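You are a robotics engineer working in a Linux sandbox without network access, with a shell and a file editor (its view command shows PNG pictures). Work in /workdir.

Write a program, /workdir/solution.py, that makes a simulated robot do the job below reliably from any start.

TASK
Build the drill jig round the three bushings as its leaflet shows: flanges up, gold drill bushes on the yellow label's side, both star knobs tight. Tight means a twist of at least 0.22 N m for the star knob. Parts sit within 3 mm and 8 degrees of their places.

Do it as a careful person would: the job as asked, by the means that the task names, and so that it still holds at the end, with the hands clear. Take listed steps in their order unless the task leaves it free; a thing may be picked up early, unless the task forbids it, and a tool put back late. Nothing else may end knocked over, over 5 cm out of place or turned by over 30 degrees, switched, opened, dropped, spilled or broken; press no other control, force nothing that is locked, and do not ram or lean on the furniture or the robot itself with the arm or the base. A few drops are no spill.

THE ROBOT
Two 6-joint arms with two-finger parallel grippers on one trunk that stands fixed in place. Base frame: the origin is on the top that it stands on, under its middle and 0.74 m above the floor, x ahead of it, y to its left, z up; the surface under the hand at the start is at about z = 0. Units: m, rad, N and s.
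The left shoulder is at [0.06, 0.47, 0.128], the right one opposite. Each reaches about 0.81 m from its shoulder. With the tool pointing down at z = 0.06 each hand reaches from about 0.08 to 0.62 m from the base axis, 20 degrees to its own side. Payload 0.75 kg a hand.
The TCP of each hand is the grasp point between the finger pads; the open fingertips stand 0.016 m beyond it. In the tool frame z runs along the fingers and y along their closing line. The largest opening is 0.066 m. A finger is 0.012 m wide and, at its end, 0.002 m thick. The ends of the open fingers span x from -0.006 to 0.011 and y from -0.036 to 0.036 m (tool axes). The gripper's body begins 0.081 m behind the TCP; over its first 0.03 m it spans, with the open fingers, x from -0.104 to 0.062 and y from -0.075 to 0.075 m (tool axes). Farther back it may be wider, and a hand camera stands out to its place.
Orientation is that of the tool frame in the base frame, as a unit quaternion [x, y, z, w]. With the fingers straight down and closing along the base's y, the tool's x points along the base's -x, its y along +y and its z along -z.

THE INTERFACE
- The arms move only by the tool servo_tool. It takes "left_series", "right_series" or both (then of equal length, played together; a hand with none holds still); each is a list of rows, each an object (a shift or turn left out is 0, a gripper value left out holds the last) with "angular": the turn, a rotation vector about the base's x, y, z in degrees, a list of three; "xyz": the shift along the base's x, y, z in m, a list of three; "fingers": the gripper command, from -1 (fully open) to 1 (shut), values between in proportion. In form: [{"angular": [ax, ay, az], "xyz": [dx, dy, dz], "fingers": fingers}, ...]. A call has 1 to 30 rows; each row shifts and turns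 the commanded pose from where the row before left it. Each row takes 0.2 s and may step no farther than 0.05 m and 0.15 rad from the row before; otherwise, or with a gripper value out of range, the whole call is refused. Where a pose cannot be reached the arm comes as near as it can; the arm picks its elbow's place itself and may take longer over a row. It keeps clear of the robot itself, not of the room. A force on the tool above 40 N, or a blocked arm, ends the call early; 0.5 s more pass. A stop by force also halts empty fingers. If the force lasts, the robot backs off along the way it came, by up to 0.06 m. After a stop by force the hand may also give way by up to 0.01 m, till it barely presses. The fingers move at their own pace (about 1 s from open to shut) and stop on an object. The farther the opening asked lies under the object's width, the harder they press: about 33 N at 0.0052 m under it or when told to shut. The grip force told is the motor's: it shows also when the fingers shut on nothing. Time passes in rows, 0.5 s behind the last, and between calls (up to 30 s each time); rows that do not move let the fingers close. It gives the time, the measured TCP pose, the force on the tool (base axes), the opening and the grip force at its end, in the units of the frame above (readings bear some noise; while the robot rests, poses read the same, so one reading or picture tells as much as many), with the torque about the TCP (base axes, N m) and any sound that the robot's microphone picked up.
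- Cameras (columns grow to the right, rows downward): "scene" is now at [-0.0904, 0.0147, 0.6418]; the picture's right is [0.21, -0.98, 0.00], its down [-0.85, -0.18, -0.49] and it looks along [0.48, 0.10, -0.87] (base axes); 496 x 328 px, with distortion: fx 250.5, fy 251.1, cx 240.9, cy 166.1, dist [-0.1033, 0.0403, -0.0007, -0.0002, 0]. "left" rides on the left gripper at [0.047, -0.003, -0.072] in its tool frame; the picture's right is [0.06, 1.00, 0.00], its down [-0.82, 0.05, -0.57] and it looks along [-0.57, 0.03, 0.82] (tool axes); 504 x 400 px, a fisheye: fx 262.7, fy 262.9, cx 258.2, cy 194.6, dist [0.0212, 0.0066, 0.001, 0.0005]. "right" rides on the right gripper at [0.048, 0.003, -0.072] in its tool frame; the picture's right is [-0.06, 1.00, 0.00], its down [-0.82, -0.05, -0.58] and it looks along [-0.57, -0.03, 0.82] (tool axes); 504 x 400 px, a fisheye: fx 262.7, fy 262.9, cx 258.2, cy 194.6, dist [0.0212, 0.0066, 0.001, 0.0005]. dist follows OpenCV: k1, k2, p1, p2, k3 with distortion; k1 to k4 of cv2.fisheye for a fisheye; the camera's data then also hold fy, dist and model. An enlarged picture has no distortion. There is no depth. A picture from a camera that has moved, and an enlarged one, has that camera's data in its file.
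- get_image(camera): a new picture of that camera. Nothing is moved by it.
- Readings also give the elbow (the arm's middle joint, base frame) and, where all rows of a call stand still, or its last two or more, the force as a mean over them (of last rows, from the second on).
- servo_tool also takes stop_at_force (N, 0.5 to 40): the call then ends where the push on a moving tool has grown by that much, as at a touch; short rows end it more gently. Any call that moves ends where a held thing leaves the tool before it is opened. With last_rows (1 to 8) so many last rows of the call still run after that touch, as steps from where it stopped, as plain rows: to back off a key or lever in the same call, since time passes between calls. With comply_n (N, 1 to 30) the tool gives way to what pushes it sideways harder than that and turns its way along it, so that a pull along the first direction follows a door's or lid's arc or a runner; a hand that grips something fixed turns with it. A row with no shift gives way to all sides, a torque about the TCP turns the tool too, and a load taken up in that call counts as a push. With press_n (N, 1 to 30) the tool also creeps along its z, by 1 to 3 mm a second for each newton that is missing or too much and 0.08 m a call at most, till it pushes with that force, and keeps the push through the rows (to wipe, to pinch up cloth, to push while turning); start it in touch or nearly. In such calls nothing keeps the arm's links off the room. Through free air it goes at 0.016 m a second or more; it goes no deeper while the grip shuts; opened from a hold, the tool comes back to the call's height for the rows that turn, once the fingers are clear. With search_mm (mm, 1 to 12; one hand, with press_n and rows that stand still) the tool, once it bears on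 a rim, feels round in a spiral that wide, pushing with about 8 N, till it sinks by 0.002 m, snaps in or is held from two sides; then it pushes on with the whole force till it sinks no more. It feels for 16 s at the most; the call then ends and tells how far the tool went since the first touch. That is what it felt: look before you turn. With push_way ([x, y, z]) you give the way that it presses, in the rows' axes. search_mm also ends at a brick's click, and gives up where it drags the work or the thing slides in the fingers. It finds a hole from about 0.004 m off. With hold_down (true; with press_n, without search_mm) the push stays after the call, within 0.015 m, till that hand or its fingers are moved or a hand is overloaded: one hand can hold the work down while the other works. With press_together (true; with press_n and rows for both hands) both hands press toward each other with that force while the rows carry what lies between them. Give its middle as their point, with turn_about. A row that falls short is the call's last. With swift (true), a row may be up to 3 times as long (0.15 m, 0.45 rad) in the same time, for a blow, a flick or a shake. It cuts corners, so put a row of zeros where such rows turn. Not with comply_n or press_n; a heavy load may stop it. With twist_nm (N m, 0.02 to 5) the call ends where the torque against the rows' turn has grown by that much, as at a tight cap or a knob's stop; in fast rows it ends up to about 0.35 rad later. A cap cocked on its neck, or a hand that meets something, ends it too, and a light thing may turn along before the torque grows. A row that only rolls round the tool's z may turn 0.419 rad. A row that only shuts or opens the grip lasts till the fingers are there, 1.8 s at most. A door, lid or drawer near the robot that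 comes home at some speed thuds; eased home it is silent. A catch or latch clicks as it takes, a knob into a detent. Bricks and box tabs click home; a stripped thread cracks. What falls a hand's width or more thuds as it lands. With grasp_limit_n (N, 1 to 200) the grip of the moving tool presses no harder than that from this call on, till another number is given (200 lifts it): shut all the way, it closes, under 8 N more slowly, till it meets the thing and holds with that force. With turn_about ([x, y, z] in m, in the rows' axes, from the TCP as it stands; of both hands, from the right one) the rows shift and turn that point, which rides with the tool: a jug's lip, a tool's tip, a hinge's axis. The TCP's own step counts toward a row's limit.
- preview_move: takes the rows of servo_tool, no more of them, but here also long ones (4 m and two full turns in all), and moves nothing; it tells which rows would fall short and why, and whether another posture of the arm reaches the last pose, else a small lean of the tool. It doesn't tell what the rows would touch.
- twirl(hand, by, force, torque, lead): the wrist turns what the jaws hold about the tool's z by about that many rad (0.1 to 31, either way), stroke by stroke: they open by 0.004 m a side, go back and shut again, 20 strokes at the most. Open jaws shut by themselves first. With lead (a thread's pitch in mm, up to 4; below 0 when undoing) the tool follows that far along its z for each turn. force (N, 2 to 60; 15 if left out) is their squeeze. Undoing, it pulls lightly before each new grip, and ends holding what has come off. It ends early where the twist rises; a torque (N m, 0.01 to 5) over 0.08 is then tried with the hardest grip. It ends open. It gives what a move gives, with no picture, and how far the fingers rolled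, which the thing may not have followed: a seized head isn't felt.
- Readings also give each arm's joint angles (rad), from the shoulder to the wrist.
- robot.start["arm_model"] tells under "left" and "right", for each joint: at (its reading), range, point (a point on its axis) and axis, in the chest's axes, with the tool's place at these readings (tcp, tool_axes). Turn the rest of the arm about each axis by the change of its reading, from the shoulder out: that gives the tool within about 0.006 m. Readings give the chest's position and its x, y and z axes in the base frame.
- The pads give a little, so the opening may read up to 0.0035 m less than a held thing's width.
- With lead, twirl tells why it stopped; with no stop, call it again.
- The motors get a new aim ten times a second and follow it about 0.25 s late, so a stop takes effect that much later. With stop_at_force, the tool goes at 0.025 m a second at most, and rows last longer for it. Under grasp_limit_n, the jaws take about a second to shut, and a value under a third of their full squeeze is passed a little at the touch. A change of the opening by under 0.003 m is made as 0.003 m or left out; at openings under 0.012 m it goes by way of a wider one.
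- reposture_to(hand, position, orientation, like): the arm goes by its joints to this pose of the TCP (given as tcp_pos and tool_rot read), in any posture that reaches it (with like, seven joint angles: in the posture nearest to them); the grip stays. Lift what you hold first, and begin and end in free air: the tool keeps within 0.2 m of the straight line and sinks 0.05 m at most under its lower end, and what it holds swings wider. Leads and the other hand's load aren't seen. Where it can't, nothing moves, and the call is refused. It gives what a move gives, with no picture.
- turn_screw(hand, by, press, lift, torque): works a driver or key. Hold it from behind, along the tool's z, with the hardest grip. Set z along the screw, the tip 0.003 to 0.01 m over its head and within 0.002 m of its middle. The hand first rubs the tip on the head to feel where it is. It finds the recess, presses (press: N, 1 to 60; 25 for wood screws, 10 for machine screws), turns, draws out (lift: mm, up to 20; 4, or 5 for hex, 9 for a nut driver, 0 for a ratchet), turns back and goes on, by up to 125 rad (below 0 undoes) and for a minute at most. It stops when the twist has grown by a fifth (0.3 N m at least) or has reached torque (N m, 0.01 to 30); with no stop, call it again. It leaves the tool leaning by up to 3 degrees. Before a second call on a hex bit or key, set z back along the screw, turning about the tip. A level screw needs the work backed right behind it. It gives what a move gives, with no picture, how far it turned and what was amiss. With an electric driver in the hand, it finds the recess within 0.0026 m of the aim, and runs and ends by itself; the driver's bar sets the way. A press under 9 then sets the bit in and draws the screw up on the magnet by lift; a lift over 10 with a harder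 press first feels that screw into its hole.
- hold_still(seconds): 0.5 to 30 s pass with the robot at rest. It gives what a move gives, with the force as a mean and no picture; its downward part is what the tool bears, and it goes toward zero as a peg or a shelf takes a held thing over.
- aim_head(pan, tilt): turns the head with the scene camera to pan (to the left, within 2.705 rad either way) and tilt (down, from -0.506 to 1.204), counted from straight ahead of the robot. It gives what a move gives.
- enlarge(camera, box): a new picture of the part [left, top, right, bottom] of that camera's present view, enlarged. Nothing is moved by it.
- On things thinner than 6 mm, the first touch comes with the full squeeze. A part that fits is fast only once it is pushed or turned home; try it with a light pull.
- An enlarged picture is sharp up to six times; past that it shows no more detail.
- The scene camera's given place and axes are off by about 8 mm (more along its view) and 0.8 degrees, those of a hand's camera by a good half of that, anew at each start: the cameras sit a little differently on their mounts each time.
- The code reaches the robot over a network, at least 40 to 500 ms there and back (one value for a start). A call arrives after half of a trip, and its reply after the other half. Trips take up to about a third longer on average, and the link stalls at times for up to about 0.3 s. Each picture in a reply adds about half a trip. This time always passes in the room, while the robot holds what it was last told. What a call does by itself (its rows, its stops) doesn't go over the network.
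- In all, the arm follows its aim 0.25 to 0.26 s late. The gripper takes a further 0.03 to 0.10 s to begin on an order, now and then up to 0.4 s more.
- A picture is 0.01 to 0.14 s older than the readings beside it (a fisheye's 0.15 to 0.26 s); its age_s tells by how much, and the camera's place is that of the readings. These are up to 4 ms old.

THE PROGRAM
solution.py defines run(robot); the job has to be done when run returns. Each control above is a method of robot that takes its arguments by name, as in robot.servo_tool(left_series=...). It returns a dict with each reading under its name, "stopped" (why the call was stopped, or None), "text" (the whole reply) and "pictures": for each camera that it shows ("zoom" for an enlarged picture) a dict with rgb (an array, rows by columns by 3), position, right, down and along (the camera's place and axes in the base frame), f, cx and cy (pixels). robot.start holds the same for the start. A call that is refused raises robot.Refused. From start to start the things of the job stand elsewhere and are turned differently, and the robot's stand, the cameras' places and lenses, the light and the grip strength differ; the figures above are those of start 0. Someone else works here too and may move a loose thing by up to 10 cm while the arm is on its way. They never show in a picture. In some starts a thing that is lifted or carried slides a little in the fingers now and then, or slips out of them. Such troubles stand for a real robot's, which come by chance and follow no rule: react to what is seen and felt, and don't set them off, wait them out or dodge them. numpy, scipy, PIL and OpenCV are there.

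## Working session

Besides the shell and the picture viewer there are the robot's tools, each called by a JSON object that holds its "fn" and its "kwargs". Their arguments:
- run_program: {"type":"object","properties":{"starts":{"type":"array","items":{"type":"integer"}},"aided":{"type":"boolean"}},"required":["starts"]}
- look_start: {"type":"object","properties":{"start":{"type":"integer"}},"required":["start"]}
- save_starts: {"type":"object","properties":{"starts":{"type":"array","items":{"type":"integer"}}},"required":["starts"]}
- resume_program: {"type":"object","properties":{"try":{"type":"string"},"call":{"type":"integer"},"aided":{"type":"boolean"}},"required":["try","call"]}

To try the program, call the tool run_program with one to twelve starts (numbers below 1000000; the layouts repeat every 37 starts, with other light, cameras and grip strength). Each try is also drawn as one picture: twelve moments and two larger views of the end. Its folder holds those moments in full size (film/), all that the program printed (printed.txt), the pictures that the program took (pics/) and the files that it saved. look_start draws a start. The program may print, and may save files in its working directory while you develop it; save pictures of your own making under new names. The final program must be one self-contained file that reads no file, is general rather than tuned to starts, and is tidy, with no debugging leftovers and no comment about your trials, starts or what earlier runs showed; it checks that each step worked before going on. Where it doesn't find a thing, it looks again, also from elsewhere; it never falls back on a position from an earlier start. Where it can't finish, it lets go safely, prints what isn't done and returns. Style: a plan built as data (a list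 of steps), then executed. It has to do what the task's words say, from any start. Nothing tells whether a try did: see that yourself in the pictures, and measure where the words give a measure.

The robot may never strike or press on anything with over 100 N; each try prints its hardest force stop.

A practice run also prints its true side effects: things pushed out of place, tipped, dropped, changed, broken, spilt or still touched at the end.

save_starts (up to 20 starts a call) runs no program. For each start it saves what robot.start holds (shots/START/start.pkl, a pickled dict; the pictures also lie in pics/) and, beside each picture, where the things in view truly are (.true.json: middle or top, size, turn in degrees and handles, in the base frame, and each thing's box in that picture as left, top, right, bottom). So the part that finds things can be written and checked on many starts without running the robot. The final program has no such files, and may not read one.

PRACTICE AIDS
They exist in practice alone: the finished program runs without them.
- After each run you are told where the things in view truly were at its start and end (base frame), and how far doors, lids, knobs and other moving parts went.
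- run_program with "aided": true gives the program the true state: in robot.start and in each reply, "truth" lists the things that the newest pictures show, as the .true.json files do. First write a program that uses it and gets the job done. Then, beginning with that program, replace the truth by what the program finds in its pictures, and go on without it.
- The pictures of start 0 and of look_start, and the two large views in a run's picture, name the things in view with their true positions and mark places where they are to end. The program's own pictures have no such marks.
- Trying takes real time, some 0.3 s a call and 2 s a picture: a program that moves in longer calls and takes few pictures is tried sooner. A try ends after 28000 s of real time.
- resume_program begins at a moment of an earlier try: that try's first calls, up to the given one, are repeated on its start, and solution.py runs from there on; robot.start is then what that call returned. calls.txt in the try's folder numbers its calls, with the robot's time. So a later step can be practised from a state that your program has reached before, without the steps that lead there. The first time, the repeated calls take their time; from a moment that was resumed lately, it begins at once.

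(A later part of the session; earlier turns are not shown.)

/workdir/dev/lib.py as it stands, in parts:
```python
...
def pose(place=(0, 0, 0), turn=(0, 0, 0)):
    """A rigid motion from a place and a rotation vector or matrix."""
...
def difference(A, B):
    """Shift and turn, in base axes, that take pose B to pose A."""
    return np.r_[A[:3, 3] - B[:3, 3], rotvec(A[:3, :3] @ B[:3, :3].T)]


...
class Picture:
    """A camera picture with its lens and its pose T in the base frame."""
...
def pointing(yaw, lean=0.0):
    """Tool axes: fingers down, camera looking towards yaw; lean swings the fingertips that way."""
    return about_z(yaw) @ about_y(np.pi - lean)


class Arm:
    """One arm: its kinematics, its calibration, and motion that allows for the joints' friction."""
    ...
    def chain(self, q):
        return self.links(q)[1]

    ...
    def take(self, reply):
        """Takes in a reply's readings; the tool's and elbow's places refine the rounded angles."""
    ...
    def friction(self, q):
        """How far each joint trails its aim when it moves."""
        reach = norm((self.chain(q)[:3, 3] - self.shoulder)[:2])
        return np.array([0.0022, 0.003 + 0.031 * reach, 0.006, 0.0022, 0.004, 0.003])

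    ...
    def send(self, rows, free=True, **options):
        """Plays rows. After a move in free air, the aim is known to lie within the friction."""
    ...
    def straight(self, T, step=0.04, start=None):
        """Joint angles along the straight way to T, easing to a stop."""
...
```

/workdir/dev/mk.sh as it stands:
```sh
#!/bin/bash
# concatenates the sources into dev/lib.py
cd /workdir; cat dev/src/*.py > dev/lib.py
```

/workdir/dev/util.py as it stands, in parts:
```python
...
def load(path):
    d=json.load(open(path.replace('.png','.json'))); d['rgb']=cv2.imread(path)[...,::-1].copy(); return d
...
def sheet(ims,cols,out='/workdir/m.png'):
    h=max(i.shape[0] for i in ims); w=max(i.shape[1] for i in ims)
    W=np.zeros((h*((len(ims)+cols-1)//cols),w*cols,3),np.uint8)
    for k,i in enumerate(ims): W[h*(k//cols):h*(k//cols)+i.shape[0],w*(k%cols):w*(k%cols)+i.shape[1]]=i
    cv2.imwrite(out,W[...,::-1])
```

```bash
cd /workdir; cat dev/util.py dev/prof.py mont.py tr.py; sed -n '/^def run/,$p' solution.py
```

```text
import sys, json, pickle, glob
sys.path.insert(0,'/workdir/dev')
import lib
from lib import *
np.set_printoptions(precision=4, suppress=True, linewidth=200)
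def load(path):
    d=json.load(open(path.replace('.png','.json'))); d['rgb']=cv2.imread(path)[...,::-1].copy(); return d
def draw(pic,items,scale=1,gain=1.0,spacing=5):
    im=cv2.resize(pic.rgb,None,fx=scale,fy=scale,interpolation=cv2.INTER_CUBIC)
    if gain!=1: im=(255*(im/255.)**(1/gain)).astype(np.uint8)
    im=np.ascontiguousarray(im)
    for shape,T in items:
        for u in pic.outline(shape,T,spacing)[1]:
            cv2.circle(im,tuple(np.round(((u+.5)*scale-.5)*8).astype(int)),5,(0,255,0),-1,cv2.LINE_AA,3)
    return im
def sheet(ims,cols,out='/workdir/m.png'):
    h=max(i.shape[0] for i in ims); w=max(i.shape[1] for i in ims)
    W=np.zeros((h*((len(ims)+cols-1)//cols),w*cols,3),np.uint8)
    for k,i in enumerate(ims): W[h*(k//cols):h*(k//cols)+i.shape[0],w*(k%cols):w*(k%cols)+i.shape[1]]=i
    cv2.imwrite(out,W[...,::-1])
from util import *
from kin0 import Kin
lib.HOLE_BEVEL=0.001
st=pickle.load(open('/workdir/shots/1/start.pkl','rb'))
K={h:Kin(st,h) for h in('left','right')}
X={'left':np.array([0.4,2.5,-9.9,-1.5,10.,-7.4,-1.6,-1.2,4.8,-5.2,-2.9,-1.])/1000,'right':np.array([13.1,4.3,0.9,-22.5,-38.7,-27.3,1.1,-0.4,5.2,4.2,2.4,0])/1000}
def corr(path,h):
    p=Picture(load(path)); p0=Picture(st['pictures'][h]); k=K[h]
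    a,M=k.fk(k.at); mount=inverse(pose(a,M))@p0.told
    T=p.told@inverse(mount); az=np.arctan2(T[1,3]-k.pt[0,1],T[0,3]-.06)*k.ax[0,2]
    q=k.ik(T[:3,3],T[:3,:3],[az,0,1.7,0,1.2,k.ax[5,2]*0+0.0]); x=X[h]
    a,M=k.fk(q+x[:6]); p.T=pose(a,M)@shifted(mount,x[6:9])@pose(turn=x[9:]); return p
R4='/workdir/runs/004_start1/pics/%03d_zoom.png'; R6='/workdir/runs/006_start1/pics/%03d_zoom.png'
def lying(c,yaw,h): return pose(c,pose(turn=(0,0,np.radians(yaw)))[:3,:3]@pose(turn=(0,np.pi/2,0))[:3,:3])@pose((0,0,-h/2))
jobs={
 'spigot':(lambda r1,z1,z2,r2,c1,c2,c3:Lathe([(0,0),(r1-c1,0),(r1,c1),(r1,z1),(12,z1),(12,z2-c2),(12-c2,z2),(r2,z2),(r2,44-c3),(r2-c3,44),(0,44)]),[5.7,14,24,7.7,1,1,2],
    [(R6%32,'left',standing(.209,.098)),(R4%15,'left',standing(.209,.098)),(R4%33,'right',lying([.26,-.33,.012],-84,.044))]),
 'pillar':(lambda rb,c1,c2,h:Lathe([(rb,0),(11,0),(11,h-c1),(11-c1,h),(rb+c2,h),(rb,h-c2)]),[4.5,.6,1.3,36.5],[(R6%38,'left',standing(.087,.249)),(R4%18,'left',standing(.087,.249))]),
 'bush':(lambda r1,z1,c1,c2,rb,c3,h:Lathe([(rb,0),(r1-c1,0),(r1,c1),(r1,z1),(7.5,z1),(7.5,h-c2),(7.5-c2,h),(rb+c3,h),(rb,h-c3)]),[4.3,10,1,1,2.5,1.4,21],
    [(R6%51,'right',standing(.389,-.265)),(R6%64,'right',standing(.114,-.079)),(R4%39,'right',standing(.278,-.244)),(R4%36,'right',lying([.233,-.346,.0075],195,.021))]),
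 'washer':(lambda c1,h:Washer([(0,0),(17,0),(17,h-c1),(17-c1,h),(0,h)]),[1,9],[(R6%44,'left',standing(.382,.463,0,np.radians(-125))),(R4%23,'left',standing(.382,.463,0,np.radians(-125)))]),
 'bushing':(lambda r1,z1,c1,rb,c2:Lathe([(rb,0),(r1,0),(r1,z1),(22,z1),(22,26-c1),(22-c1,26),(rb+c2,26),(rb,26-c2)]),[15,20,1,8,1.5],[(R6%20,'left',standing(.284,.268)),(R4%11,'left',standing(.284,.268))]),
 'knob':(lambda r1,z1,R,w,b:Knob(Lathe([(0,0),(r1,0),(r1,z1),(0,z1)]),R,w,b,26),[9,14,19,2,1.5],[(R6%57,'right',standing(.443,-.275,0,np.radians(147))),(R4%43,'right',standing(.443,-.275,0,np.radians(147)))]),
}
if __name__=='__main__':
  ims=[]
  for name in sys.argv[1:]:
    mk,g,views=jobs[name]; g=np.array(g,float)
    pics=[corr(f,h) for f,h,T in views]; Ts=[T for f,h,T in views]
    for i,p in enumerate(pics):
        cands=[Ts[i]@pose(turn=(0,0,a)) for a in (np.radians(np.arange(0,360,8)) if name in('washer','knob') else [0])]
        Ts[i]=max((slide_onto(p,mk(*g),T,0.012) for T in cands),key=lambda t:t[1])[0]
    sl=slack((5,5,3),(1,1,10 if name in('washer','knob') or 1 else 0))
    def ev(g,reach,upd=False):
        tot=0
        for i,p in enumerate(pics):
            f=refine(p,mk(*g),Ts[i],sl,(reach,max(reach/2,2)))
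            if upd: Ts[i]=f.T
            _,u,n=p.outline(mk(*g),f.T,2); d,ok=p.nearest_edges(u,n,reach); tot+=(ok*np.exp(-(d/(reach/3))**2)).mean()
        return tot
    for reach,stp in((10,.6),(8,.4),(6,.3),(4,.15),(3,.1),(3,.05)):
        ev(g,reach,True); best=ev(g,reach,True)
        for j in range(len(g)):
            for sg in(1,-1):
                while True:
                    g2=g.copy(); g2[j]+=sg*stp
                    if g2[j]<0.2: break
                    e=ev(g2,reach)
                    if e<=best: break
                    g,best=g2,e
    ev(g,3,True)
    print(name,g.round(2),best/len(pics),[(T[:3,3]*1000).round(1) for T in Ts])
    ims+=[draw(p,[(mk(*g),T)],gain=1.5)[::-1,::-1] for p,T in zip(pics,Ts)]
  sheet(ims,4 if len(ims)>6 else 3)
import sys
from PIL import Image, ImageDraw
def mont(fs, cols=3, out='m.png', scale=1.0, label=True):
    ims=[Image.open(f).convert('RGB') for f in fs]
    if scale!=1: ims=[m.resize((int(m.width*scale),int(m.height*scale)),Image.LANCZOS) for m in ims]
    w=max(m.width for m in ims); h=max(m.height for m in ims)
    W=Image.new('RGB',(w*cols,h*((len(ims)+cols-1)//cols)))
    d=ImageDraw.Draw(W)
    for i,m in enumerate(ims):
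        W.paste(m,(w*(i%cols),h*(i//cols)))
        if label: d.text((w*(i%cols)+3,h*(i//cols)+2),fs[i].split('/')[-1],fill=(255,0,255))
    W.save(out)
if __name__=='__main__':
    mont(sys.argv[3:],int(sys.argv[1]),scale=float(sys.argv[2]))
import json,glob,collections
def things(s):
    T={}
    for c in ['scene','left','right']:
        for t in json.load(open(f'shots/{s}/pics/000_{c}.true.json'))['things']:
            T[(t['name'],tuple(t['centre']))]=t
    return list(T.values())
if __name__=='__main__':
    import pickle
    for s in range(20):
        T=things(s)
        print(s,len(T), [ (t['name'][:7],t['centre'][:2],t['yaw']) for t in T if t['name'] in('jig base','bush plate')])
        for t in T:
            if t['tilt']!=0 or t['foot_top_z'][0]>0.001: print('     ',t['name'],t['centre'],t['size'],t['yaw'],t['tilt'],t['foot_top_z'], {k:v for k,v in t.items() if k not in ('name','centre','size','yaw','tilt','foot_top_z','box')})
    by=collections.defaultdict(list)
    for s in range(20):
        for t in things(s): by[t['name']].append(t)
    import numpy as np
    for n,l in by.items():
        c=np.array([t['centre'] for t in l]); print(n,len(l),c.min(0),c.max(0),set(tuple(t['size']) for t in l))
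def run(robot):
    import time
    np.set_printoptions(precision=2, suppress=True, linewidth=200)
    out=open('log.txt','w'); rng=np.random.default_rng(1)
    A={h:Arm(robot,h) for h in('left','right')}
    for h,a in A.items():
        print(h,a.upper,a.fore,a.hand,a.shoulder,file=out)
        a.send(a.rows(a.straight(pose((0.33,-a.sign*0.47,0.26),pointing(0)))))
    for h,a in A.items():
        send=a.send
        def logged(rows,**k):
            r=send(rows,**k); print('    ',len(rows),difference(a.tool(),G[0])*1000,(a.q-a.solve(G[0]))*1000,r or '',file=out); return r
        a.send=logged; G=[None]
        for i in range(8):
            r=rng.uniform(0.25,0.52); b=a.sign*rng.uniform(0,1.0)
            T=pose(a.shoulder*[1,1,0]+[r*np.cos(b),r*np.sin(b),0.18],pointing(b+rng.uniform(-1,1),rng.uniform(0,0.2)))
            for tag,T2 in(('far',T),('down',shifted(T,(0,0,-0.04))),('small',shifted(T,(0.002,-0.001,-0.04))),('down',shifted(T,(0.002,-0.001,-0.055)))):
                G[0]=T2; print(h,tag,round(r,2),file=out)
                if tag!='small': a.send(a.rows(a.straight(T2,0.04 if tag=='far' else 0.008)))
                if tag!='far': print('  ',a.settle(T2),file=out)
        a.send=send
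        a.send(a.rows(a.straight(pose((0.33,-a.sign*0.47,0.26),pointing(0)))))
    out.close()
```

View /workdir/start0/pics/000_scene.png

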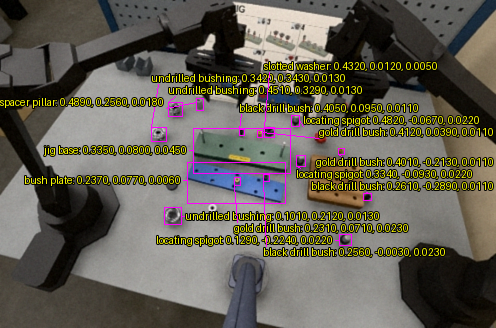

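```bash
cd /workdir; ls pics runs/002_start1 runs/002_start1/pics runs/003_start1/pics runs/004_start1/pics runs/006_start1/pics runs/007_start0 | head -230 | tr '\n' ' '; cat runs/008_start9/log.txt | head -80
```

```text
pics:  runs/002_start1: pics  runs/002_start1/pics: 000_left.json 000_left.png 000_right.json 000_right.png 000_scene.json 000_scene.png  runs/003_start1/pics: 000_left.json 000_left.png 000_right.json 000_right.png 000_scene.json 000_scene.png 001_zoom.json 001_zoom.png 002_zoom.json 002_zoom.png 003_zoom.json 003_zoom.png 004_zoom.json 004_zoom.png 005_zoom.json 005_zoom.png 006_zoom.json 006_zoom.png 009_scene.json 009_scene.png 010_zoom.json 010_zoom.png 011_zoom.json 011_zoom.png 012_zoom.json 012_zoom.png 013_zoom.json 013_zoom.png 014_zoom.json 014_zoom.png  runs/004_start1/pics: 000_left.json 000_left.png 000_right.json 000_right.png 000_scene.json 000_scene.png 005_zoom.json 005_zoom.png 006_zoom.json 006_zoom.png 007_zoom.json 007_zoom.png 008_zoom.json 008_zoom.png 010_left.json 010_left.png 011_zoom.json 011_zoom.png 014_left.json 014_left.png 015_zoom.json 015_zoom.png 017_left.json 017_left.png 018_zoom.json 018_zoom.png 022_left.json 022_left.png 023_zoom.json 023_zoom.png 027_left.json 027_left.png 028_zoom.json 028_zoom.png 032_right.json 032_right.png 033_zoom.json 033_zoom.png 035_right.json 035_right.png 036_zoom.json 036_zoom.png 038_right.json 038_right.png 039_zoom.json 039_zoom.png 042_right.json 042_right.png 043_zoom.json 043_zoom.png  runs/006_start1/pics: 000_left.json 000_left.png 000_right.json 000_right.png 000_scene.json 000_scene.png 005_scene.json 005_scene.png 006_zoom.json 006_zoom.png 010_right.json 010_right.png 019_left.json 019_left.png 020_zoom.json 020_zoom.png 025_left.json 025_left.png 026_zoom.json 026_zoom.png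 031_left.json 031_left.png 032_zoom.json 032_zoom.png 037_left.json 037_left.png 038_zoom.json 038_zoom.png 043_left.json 043_left.png 044_zoom.json 044_zoom.png 050_right.json 050_right.png 051_zoom.json 051_zoom.png 056_right.json 056_right.png 057_zoom.json 057_zoom.png 063_right.json 063_right.png 064_zoom.json 064_zoom.png 069_right.json 069_right.png 070_zoom.json 070_zoom.png 074_right.json 074_right.png  runs/007_start0: calls.txt film film.png fric.pkl log.pkl pics printed.txt solution.py left [0.06 0.   0.3 ] 0.3000553782220875 0.19981386338289947 [0.06 0.47 0.13]
right [0.06 0.   0.3 ] 0.3000323982505889 0.19980723210134313 [ 0.06 -0.47  0.13]
left far 0.39
     16 [-3.04 -0.32 -3.41 -0.52 18.51  1.27] [-0.74  3.64  7.48 15.1   0.54 -2.07] 
left down 0.39
     5 [-0.03  0.32  0.14 -0.12  1.42 -5.9 ] [-1.54  0.03 -0.49  2.22  2.36 -7.91] 
   True
left small 0.39
     1 [-0.75  0.08 -1.25 -3.52 -3.11 -0.83] [  1.52  -3.17   8.79   0.43 -10.31  -0.9 ] 
     1 [-0.79  0.27 -2.6   0.12 -0.07  0.62] [ 1.35  0.3   8.69  0.19 -9.13  0.66] 
     1 [-0.18  0.23 -0.67  1.27  1.08  0.59] [ 0.05  0.67  1.34 -0.04 -0.42  0.6 ] 
   True
left down 0.39
     2 [ 1.31 -0.66  2.17  0.28 -3.21 -0.3 ] [-0.17  0.64 -8.56 -3.35  5.95  1.51] 
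     1 [ 0.28  0.85 -0.95  4.57 -0.36 -1.97] [-0.46  1.56  0.77 -3.29  1.14 -1.17] 
     1 [-0.23  0.55 -1.91  3.37  1.36 -1.6 ] [ 0.04  2.5   3.15 -0.84 -1.99 -1.58] 
     1 [-0.99  1.39 -1.72  8.62  6.23 -2.45] [-0.1   2.99  1.22 -0.92  6.65 -1.32] 
     1 [-0.52 -0.52  0.25  3.89  5.12  6.44] [ 1.72  3.06 -5.26 -0.14  7.29  9.4 ] 
     1 [0.09 0.08 0.18 6.79 2.29 4.59] [ 1.41  3.2  -5.61 -4.37  8.04  8.75] 
   True
left far 0.33
     18 [ -0.72  -1.79   1.31  30.72   3.82 -14.63] [ 21.35  10.27 -15.19 -26.43  22.79   9.92] 
left down 0.33
     6 [ 3.05 -0.58  2.17  9.79  1.66  9.06] [  2.8   11.3  -20.33  -9.03  15.62  13.76] 
     1 [ 0.23 -0.11 -4.46  2.77  9.64  1.86] [-0.96 11.64  2.03  1.73 -3.76  0.55] 
     1 [ 0.42  0.51 -0.9  -4.11 -2.41  0.67] [-3.56 -1.04  4.4   2.88 -7.52 -3.41] 
     1 [-0.05 -0.23 -0.33 -9.01 -1.27 -5.77] [ -4.17  -2.86   4.37   8.67  -7.19 -12.31] 
   True
left small 0.33
     1 [ -0.61  -0.31  -0.22 -14.33 -10.27  -1.86] [ -3.54 -10.78  13.42   9.07 -18.51  -7.33] 
     1 [  1.13   0.35   0.17 -11.76 -19.14   0.02] [ -3.83 -11.2   13.14   2.14 -24.49  -3.22] 
     1 [  0.77  -0.41   0.58 -17.14 -19.93   1.66] [ -3.92 -13.47  14.29   6.84 -26.41  -3.07] 
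     1 [-2.36  1.01 -0.81 -3.78  6.89 -5.82] [ -3.76  -4.71   7.75   7.53   0.93 -11.99] 
     1 [-1.21  0.63 -0.81 -3.98  7.55  3.98] [-4.16 -0.31  2.74  7.44  2.5  -2.6 ] 
     1 [ 0.43 -0.36  0.38 -4.43  4.87 -4.01] [-3.45  2.66 -4.66  7.14  3.97 -9.88] 
   False
left down 0.33
     2 [ 0.53 -0.45  2.17 -0.61 -6.5  -3.77] [ 1.83 -4.26 -2.45 -2.37  0.55 -1.14] 
     1 [ 0.5  -0.44  0.06  0.49 -3.43 -1.65] [ 1.71  0.17 -0.21 -2.22 -2.78  1.  ] 
     1 [ 0.75  0.3  -1.16  6.8  -3.54  2.59] [ 3.01  3.16  0.79 -8.9  -3.65  9.01] 
     1 [-0.54  0.51 -1.26  8.43  2.49  2.86] [ 3.45  3.11  0.9  -7.45  2.43  8.87] 
     1 [-0.87 -0.32 -1.42  4.14  4.48  3.28] [ 3.29  3.4   0.96 -2.3   1.87  7.31] 
     1 [-0.72  0.12 -0.97  5.84  2.48 -3.11] [ 3.12  1.85  1.28 -4.51  1.75  1.52] 
     1 [ 0.42 -0.56  0.89  0.47 -8.03 -3.92] [ 3.29 -3.43  1.26 -4.42 -4.77  1.21] 
   False
left far 0.4
     7 [-0.03  0.39 -1.35 -3.89  1.05 -2.46] [-3.16  0.91  3.19  4.52 -3.6  -6.12] 
left down 0.4
     5 [ 1.62 -0.13  2.02 -5.92 -6.13 -2.44] [-2.89 -0.7  -5.84  6.5  -0.27 -7.1 ] 
     1 [-0.17 -0.2  -1.09 -7.28 -1.73  7.08] [-2.82 -0.64  4.5   7.11 -5.85  2.64] 
     1 [-0.62 -0.65 -1.22  0.25  0.84  1.7 ] [ 2.03 -0.18  4.4  -0.66 -3.15  4.11] 
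     1 [-1.33  0.38 -1.02  5.93  4.6  -2.66] [ 2.06 -0.37  3.93 -5.95  1.43  0.95] 
     1 [-0.25  0.38  0.4   6.1   2.05 -2.66] [ 2.06  0.21 -1.57 -6.22  3.8   0.87] 
     1 [-0.07  0.29  0.42  6.01  1.86 -2.74] [ 2.23  0.67 -2.24 -6.15  3.82  0.93] 
   True
left small 0.4
     1 [-0.42 -0.07 -0.57 -1.27  2.68  4.08] [-0.27  0.92  0.54  1.17  1.33  3.44] 
     1 [ 0.09 -0.04 -0.39 -0.37  1.58  3.74] [ 0.06  1.7  -1.03  0.14  1.09  3.72] 
   True
left down 0.4
     2 [ 1.52 -0.53  2.8  -1.21 -2.23 -5.18] [  0.37   0.41 -10.24   1.85   7.24  -5.82] 
     1 [-0.05 -0.52 -0.98 -1.58 -0.06 -5.39] [ 0.32  0.65  2.51  2.13 -3.61 -5.57] 
     1 [-0.56  1.24 -2.48  4.9  -0.75  3.99] [-0.36  0.54  8.21 -5.99 -8.88  6.11] 
     1 [-0.76 -0.46 -2.52 -2.38  1.64 -5.04] [-0.18  1.04  7.26  3.03 -7.12 -5.83] 
     1 [-1.5   0.74 -0.89  3.01  8.79  1.83] [-0.28  1.61  0.53 -2.68  6.94  2.  ] 
     1 [-0.67  1.06 -0.38  5.08  6.92  1.43] [-0.13  2.56 -2.34 -5.01  7.14  2.46] 
     1 [ 0.22 -0.65  0.19 -3.08  4.88  3.37] [ 0.11  3.5  -5.8   3.48  7.12  2.01] 
   False
left far 0.34
     16 [ 1.44  0.12  1.93 -8.06 20.39 -2.52] [-15.62   8.04 -15.21  21.72  17.43 -21.2 ] 
left down 0.34
     6 [ 1.61 -1.64  3.96 -6.73  6.82 -7.23] [ -5.99   3.75 -17.82  11.22  15.03 -16.02] 
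     1 [-0.37 -0.3  -1.42  5.58  3.11  1.47] [ 2.72  4.99 -1.05 -2.4   2.    5.02] 
     1 [-0.3   0.03 -1.64  7.19  1.96  2.  ] [ 3.07  4.8  -0.14 -4.58  1.51  6.58] 
     1 [ 0.43  0.7  -1.53 12.71 -4.89  2.05] [  5.4    4.17   0.09 -14.2    0.72  11.93] 
     1 [-0.89 -0.68  0.06  2.11 -3.02 -6.03] [ 5.4  -0.91  0.79 -3.85 -0.6   0.53] 
     1 [ 0.22 -1.26  1.06 -6.26 -6.38 -4.81] [ 2.1  -3.18  0.42  0.43 -6.07 -3.09] 
     1 [ 0.21 -0.03  0.06 -5.49 -3.63  0.8 ] [-1.2  -3.47  4.12  1.71 -7.03 -1.2 ] 
   False
left small 0.34
```

```bash
cd /workdir; python3 mont.py 3 1.0 runs/004_start1/pics/00[5-8]_zoom.png runs/006_start1/pics/006_zoom.png runs/003_start1/pics/010_zoom.png; cp m.png m1.png; python3 mont.py 3 1.0 runs/006_start1/pics/{010_right,019_left,025_left,026_zoom,069_right,074_right}.png
```

```text
(no output)
```

View /workdir/m1.png

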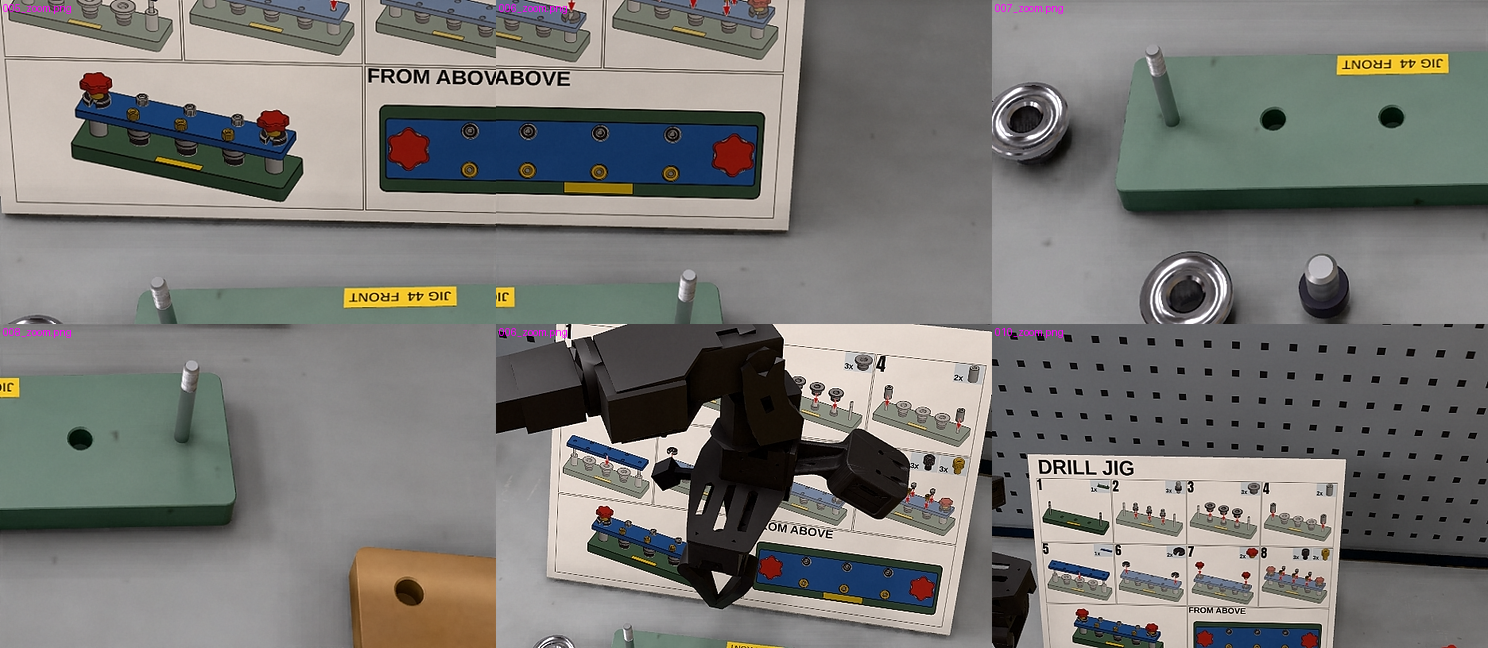

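View /workdir/m.png

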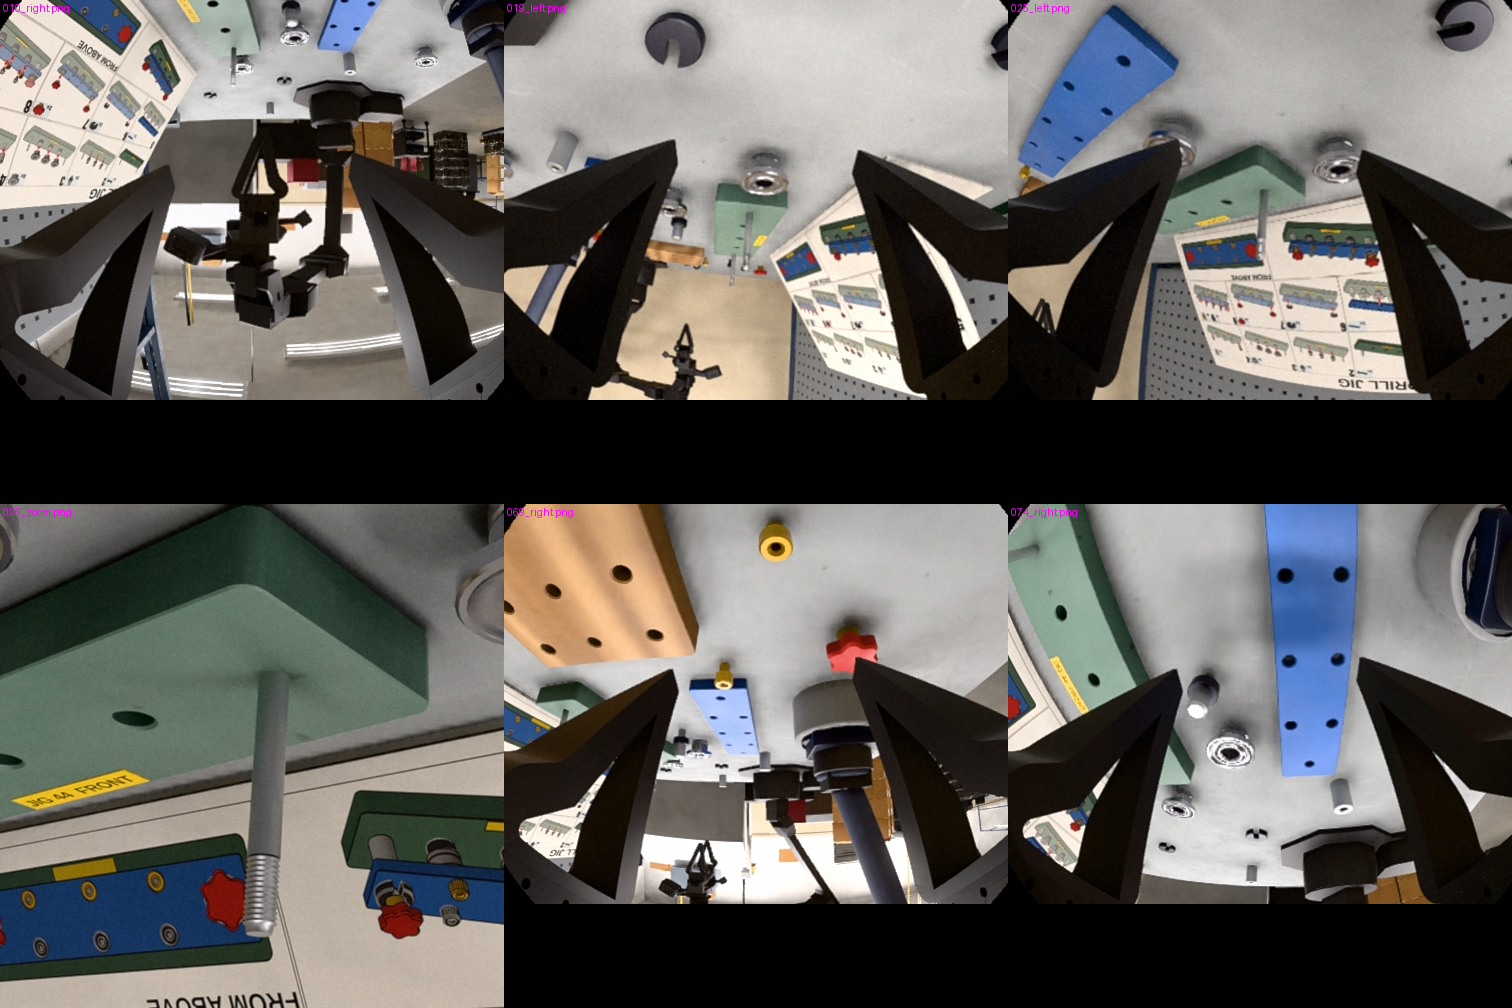

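```bash
cd /workdir/dev; cat > v1.py <<'E'
from util import *
L=pickle.load(open('/workdir/runs/007_start%s/log.pkl'%sys.argv[1],'rb'))
print([l['tag'] for l in L]); 
ims=[l['pic']['rgb'] for l in L if l['tag']=='tile']
w=[l['pic']['rgb'] for l in L if l['tag']=='wide']
k=int(sys.argv[2])
sheet(ims[9*k:9*k+9]+w,3)
st=pickle.load(open('/workdir/shots/1/start.pkl','rb'))
print(np.array(st['arm_model']['left']['range']),np.array(st['arm_model']['right']['range']))
print(st.keys())
E
python3 v1.py 9 0; cp ../m.png ../m1.png; python3 v1.py 9 1 >/dev/null
```

```text
['wide', 'tile', 'tile', 'tile', 'tile', 'tile', 'tile', 'tile', 'tile', 'tile', 'wide', 'tile', 'tile', 'tile', 'tile', 'tile', 'tile', 'tile', 'tile', 'tile']
[[-3.0543  3.0543]
 [-1.8151  1.2217]
 [ 0.      0.    ]
 [ 0.0349  3.1067]
 [-3.0543  3.0543]
 [-1.8326  2.1991]
 [-3.0543  3.0543]] [[-3.0543  3.0543]
 [-1.8151  1.2217]
 [ 0.      0.    ]
 [ 0.0349  3.1067]
 [-3.0543  3.0543]
 [-1.8326  2.1991]
 [-3.0543  3.0543]]
dict_keys(['stopped', 'text', 'clock', 'left_tcp_pos', 'left_tool_rot', 'left_force', 'left_ft_torque', 'left_width', 'left_finger_force', 'left_joint angles', 'left_elbow', 'right_tcp_pos', 'right_tool_rot', 'right_force', 'right_ft_torque', 'right_width', 'right_finger_force', 'right_joint angles', 'right_elbow', 'chest position', 'chest axes', 'head pan, tilt', 'pictures', 'arm_model'])
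```

View /workdir/m1.png

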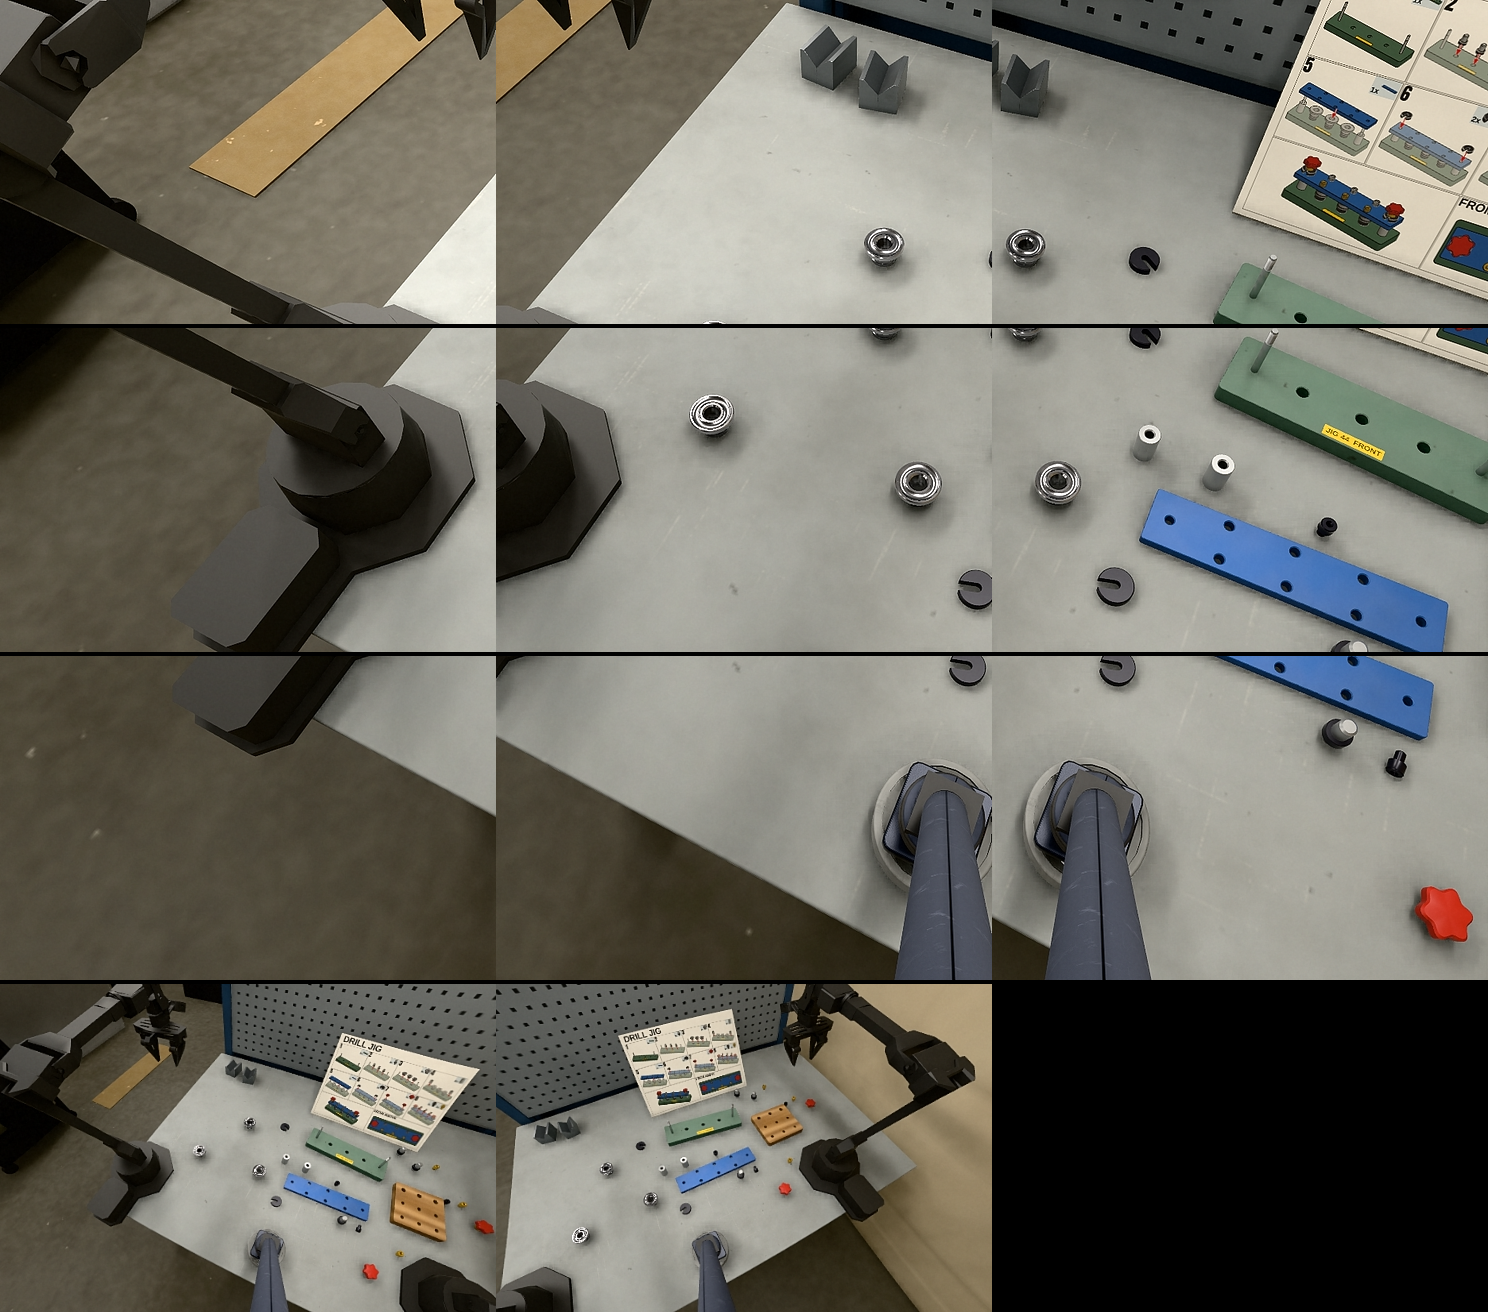

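View /workdir/m.png

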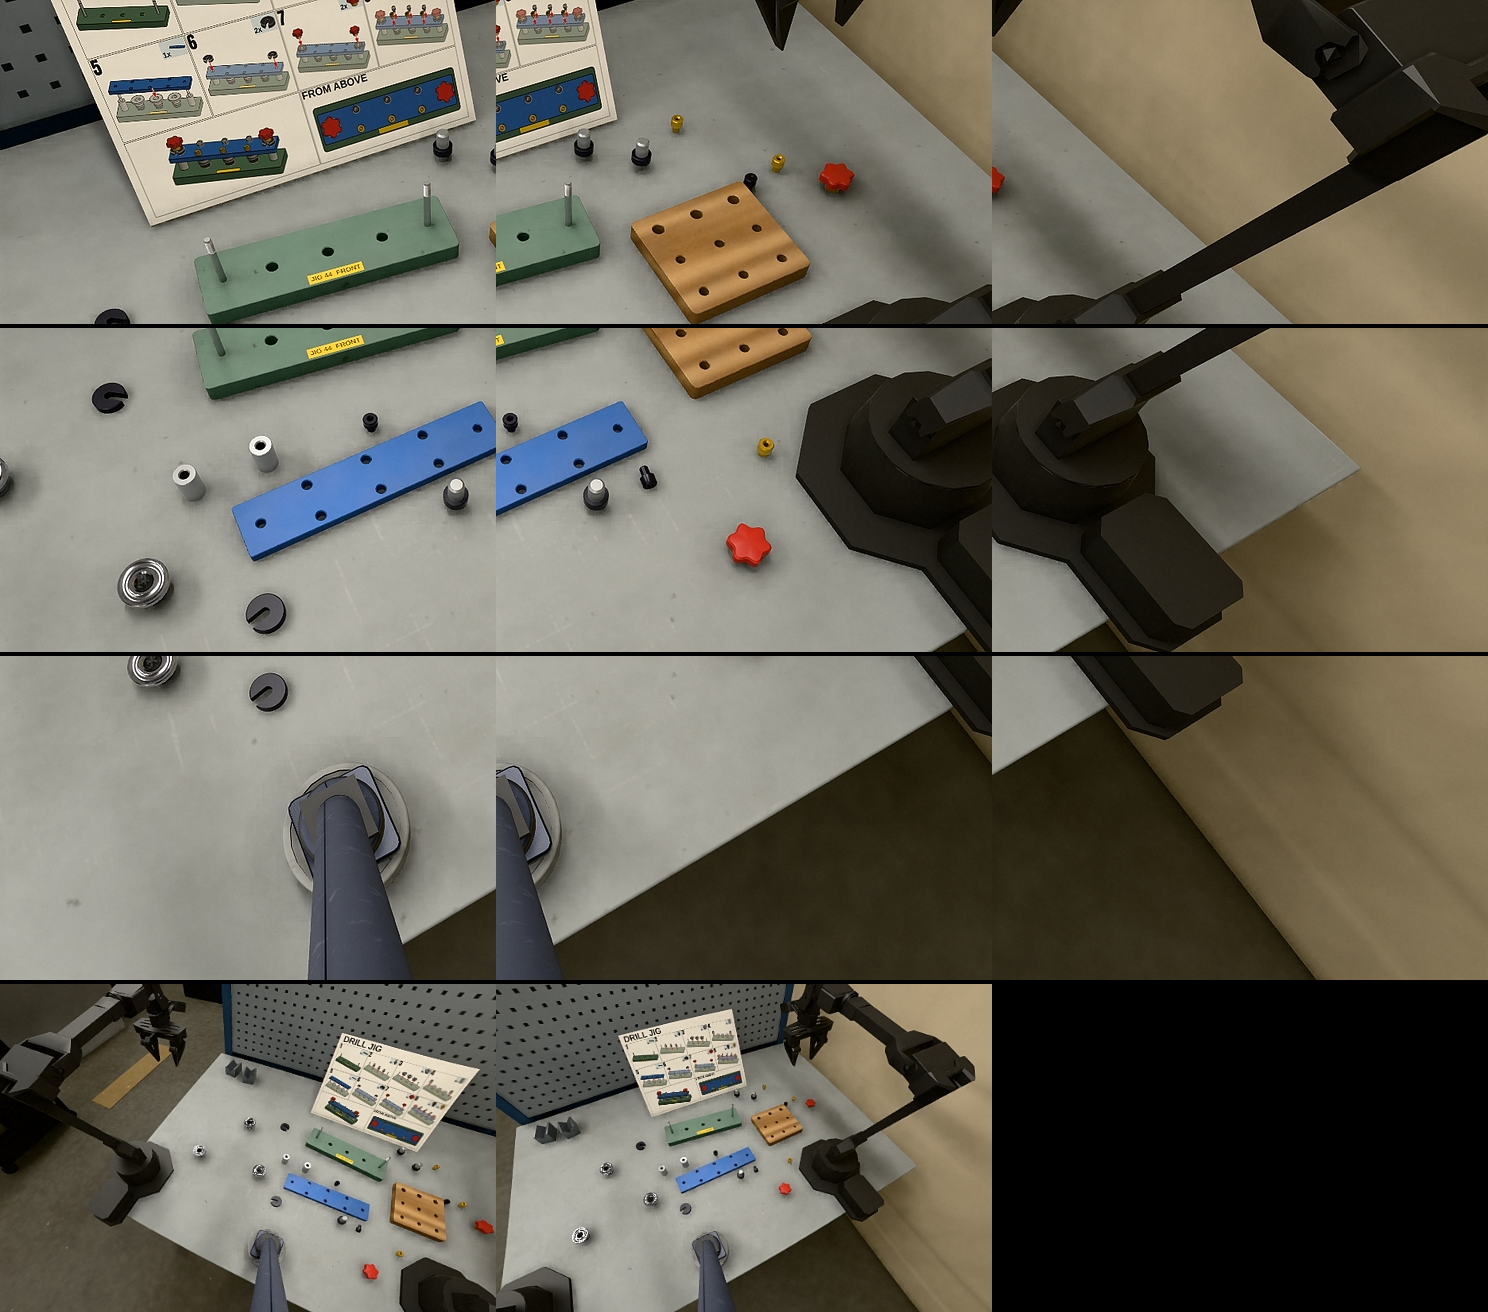

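```bash
cd /workdir; cat > dev/t1.py <<'E'


def run(robot):
    import pickle
    np.set_printoptions(precision=2, suppress=True, linewidth=200)
    rng=np.random.default_rng(1); log=[]
    A={h:Arm(robot,h) for h in('left','right')}
    for h,a in A.items():
        a.send(a.rows(a.straight(pose((0.33,-a.sign*0.47,0.26),pointing(0)))))
    robot.aim_head(pan=0,tilt=0.9)
    p=Picture(robot.get_image(camera='scene')['pictures']['scene'])
    def zoom(cam,c,w,h):
        W,H=(496,328) if cam=='scene' else (504,400)
        x=int(np.clip(c[0]-w/2,0,W-w)); y=int(np.clip(c[1]-h/2,0,H-h))
        return robot.enlarge(camera=cam,box=[x,y,x+w,y+h])
    a=A['left']
    # leaflet from the left hand
    a.send(a.rows(a.straight(pose((0.36,0.08,0.17),pointing(-0.3,0.6)))))
    robot.get_image(camera='left')
    for c in [(x,y) for y in (130,250) for x in (130,250,370)]: zoom('left',c,130,130)
    # fingers over the table
    a.send(a.rows(a.straight(pose((0.30,0.36,0.14),pointing(0.3,-0.55)))))
    for g in (-1,-0.5,0,0.4,1,-1):
        a.send([{'fingers':g}]+[{}]*3)
        r=robot.get_image(camera='left'); log.append(('fingers',a.width,r['pictures']['left']))
    # gripper seen by the other hand
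    b=A['right']
    b.send(b.rows(b.straight(pose((0.26,-0.12,0.26),pointing(1.57,0.85)))))
    for yaw,g in ((0,-1),(-0.785,-1),(-1.57,-1),(-1.57,1),(0.785,1)):
        a.send(a.rows(a.straight(pose((0.26,0.14,0.2),pointing(yaw,0)))))
        a.send([{'fingers':g}]+[{}]*3)
        r=zoom('right',(258,150),280,280); log.append(('side',a.q,a.width,b.q,r['pictures']['zoom']))
    b.send(b.rows(b.straight(pose((0.33,-0.47,0.26),pointing(0)))))
    # joint response with a known aim
    for r_,b_ in ((0.33,-0.5),(0.52,-0.9)):
        T=pose(a.shoulder*[1,1,0]+[r_*np.cos(b_),r_*np.sin(b_),0.2],pointing(b_+0.3,0))
        a.send(a.rows(a.straight(T)))
        print(a.reply['text'])
        for k in range(3):
            s=a.send([{'xyz':[0,0,0.004*(-1)**k]}]*8,stop_at_force=0.5)
            if s: break
        print(a.reply['text'])
        q0=a.q.copy(); aim=a.q.copy(); log.append(('sync',s,q0))
        def go(aims,tag):
            nonlocal aim
            rows=[]
            for n in aims:
                c=difference(a.chain(n),a.chain(aim)); aim=n
                rows.append({'xyz':list(c[:3]),'angular':list(np.degrees(c[3:]))})
            a.take(robot.servo_tool(left_series=rows)); log.append(('step',tag,np.array(aims),a.q.copy(),a.reply['clock'],a.reply['left_force']))
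        d=a.friction(q0)
        for k in range(50):
            sg=rng.choice([-1,1],6); amp=rng.uniform(0,1,6)*0.006+d*rng.uniform(0.6,1.1,6)
            base=a.q.copy()
            sg=np.where(np.abs(base-q0)>0.015,-np.sign(base-q0),sg)
            n=base+sg*amp
            go([n]*(1 if k%2 else 3),'pulse')
            if k%5==0: go([n]*3,'hold')
            go([a.q.copy()],'relax')
        a.aim=aim
    pickle.dump(log,open('log.pkl','wb'))
E
bash dev/mk.sh; cat dev/lib.py dev/t1.py > solution.py
```

```text
(no output)
```

{"fn": "run_program", "kwargs": {"starts": [9]}}

```text
start 9: the program ran to its end; ended at 256 s after 266 calls; force stops 0; side effects: none; picture: runs/009_start9/film.png
truly, at the start (base frame, m): jig base middle [0.407, -0.148, 0.045], turned -97.0 degrees; locating spigot middle [0.164, -0.178, 0.022], turned 15.0 degrees; undrilled bushing middle [0.383, 0.212, 0.013], turned 112.0 degrees; gold drill bush middle [0.49, -0.463, 0.011], turned 133.0 degrees; black drill bush middle [0.279, -0.141, 0.011], turned 89.0 degrees; locating spigot middle [0.498, -0.335, 0.022], turned -41.0 degrees; undrilled bushing middle [0.212, 0.105, 0.013], turned 36.0 degrees; gold drill bush middle [0.139, -0.354, 0.011], turned 56.0 degrees; black drill bush middle [0.364, -0.489, 0.011], turned 84.0 degrees; locating spigot middle [0.453, -0.391, 0.022], turned -29.0 degrees; undrilled bushing middle [0.197, 0.319, 0.013], turned 13.0 degrees; gold drill bush middle [0.375, -0.537, 0.011], turned -35.0 degrees; black drill bush middle [0.166, -0.235, 0.007], turned 80.0 degrees; bush plate middle [0.225, -0.12, 0.006], turned -90.0 degrees; spacer pillar middle [0.289, -0.032, 0.018], turned -7.0 degrees; slotted washer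 middle [0.145, 0.02, 0.005], turned -164.0 degrees
truly, at the end (base frame, m): jig base middle [0.407, -0.148, 0.045], turned -97.0 degrees; locating spigot middle [0.164, -0.178, 0.022], turned 15.0 degrees; undrilled bushing middle [0.383, 0.212, 0.013], turned 112.0 degrees; gold drill bush middle [0.49, -0.463, 0.011], turned 133.0 degrees; black drill bush middle [0.279, -0.141, 0.011], turned 89.0 degrees; locating spigot middle [0.498, -0.335, 0.022], turned -41.0 degrees; undrilled bushing middle [0.212, 0.105, 0.013], turned 36.0 degrees; gold drill bush middle [0.139, -0.354, 0.011], turned 56.0 degrees; black drill bush middle [0.364, -0.489, 0.011], turned 84.0 degrees; locating spigot middle [0.453, -0.391, 0.022], turned -29.0 degrees; undrilled bushing middle [0.197, 0.319, 0.013], turned 13.0 degrees; gold drill bush middle [0.375, -0.537, 0.011], turned -35.0 degrees; black drill bush middle [0.166, -0.235, 0.007], turned 80.0 degrees; bush plate middle [0.225, -0.12, 0.006], turned -90.0 degrees; spacer pillar middle [0.289, -0.032, 0.018], turned -7.0 degrees; slotted washer middle [0.145, 0.02, 0.005], turned -164.0 degrees
 0.0, 1.775, 0.0, 1.456, 0.311]
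left_elbow: [0.0919, 0.452, 0.4321]
right_tcp_pos: [0.3299, -0.4688, 0.2638]
right_tool_rot: [-0.009, 1.0, -0.003, 0.002]
right_force: [1.6, 0.3, 1.4]
right_ft_torque: [0.03, 0.12, -0.03]
right_width: 0.066
right_finger_force: 0.1
right_joint angles: [0.009, -0.291, 0.0, 1.759, -0.005, 1.672, -0.01]
right_elbow: [0.0309, -0.4701, 0.4317]
left joints allow a turn about the tool's z of: [3.316, -2.618]
chest position: [0.0001, 0.0001, 0.128]
chest axes: [[1.0, 0.0, 0.0], [0.0, 1.0, 0.0], [0.0, 0.0, 1.0]]
head pan, tilt: [0.0, 0.901]
stopped in row 2 (left hand): the force on the tool changed by as much as was asked; the commanded pose now lies on the row's line, as far along as the tool got
clock: 154.4
left_tcp_pos: [0.3835, 0.0633, 0.1907]
left_tool_rot: [0.295, 0.956, 0.0, -0.003]
left_force: [-8.3, 8.7, -4.9]
left_ft_torque: [-0.14, -0.06, -0.04]
left_width: 0.0
left_finger_force: 16.2
left_joint angles: [0.897, 0.637, 0.0, 0.742, 0.003, 1.768, 0.298]
left_elbow: [0.201, 0.2929, 0.334]
right_tcp_pos: [0.3298, -0.469, 0.2644]
right_tool_rot: [-0.008, 1.0, -0.003, 0.003]
right_force: [-1.4, 0.0, 0.1]
right_ft_torque: [-0.02, 0.01, -0.04]
right_width: 0.066
right_finger_force: 0.1
right_joint angles: [0.009, -0.293, 0.0, 1.758, -0.005, 1.672, -0.01]
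right_elbow: [0.031, -0.4702, 0.4322]
left joints allow a turn about the tool's z of: [3.316, -2.618]
chest position: [0.0001, 0.0001, 0.128]
chest axes: [[1.0, 0.0, 0.0], [0.0, 1.0, 0.0], [0.0, 0.0, 1.0]]
head pan, tilt: [0.0, 0.901]
clock: 156.4
left_tcp_pos: [0.384, 0.0623, 0.2128]
left_tool_rot: [0.296, 0.955, 0.0, -0.002]
left_force: [3.9, -4.7, 3.7]
left_ft_torque: [0.12, 0.17, 0.0]
left_width: 0.0
left_finger_force: 15.7
left_joint angles: [0.899, 0.679, 0.0, 0.593, 0.002, 1.873, 0.298]
left_elbow: [0.2061, 0.286, 0.3239]
right_tcp_pos: [0.3298, -0.469, 0.2644]
right_tool_rot: [-0.008, 1.0, -0.003, 0.002]
right_force: [-0.8, -0.1, -1.4]
right_ft_torque: [0.01, -0.11, -0.01]
right_width: 0.066
right_finger_force: 0.1
right_joint angles: [0.009, -0.293, 0.0, 1.758, -0.005, 1.672, -0.01]
right_elbow: [0.031, -0.4702, 0.4322]
left joints allow a turn about the tool's z of: [3.316, -2.618]
chest position: [0.0001, 0.0001, 0.128]
chest axes: [[1.0, 0.0, 0.0], [0.0, 1.0, 0.0], [0.0, 0.0, 1.0]]
head pan, tilt: [0.0, 0.901]
stopped in row 7 (left hand): the force on the tool changed by as much as was asked; the commanded pose now lies on the row's line, as far along as the tool got
```

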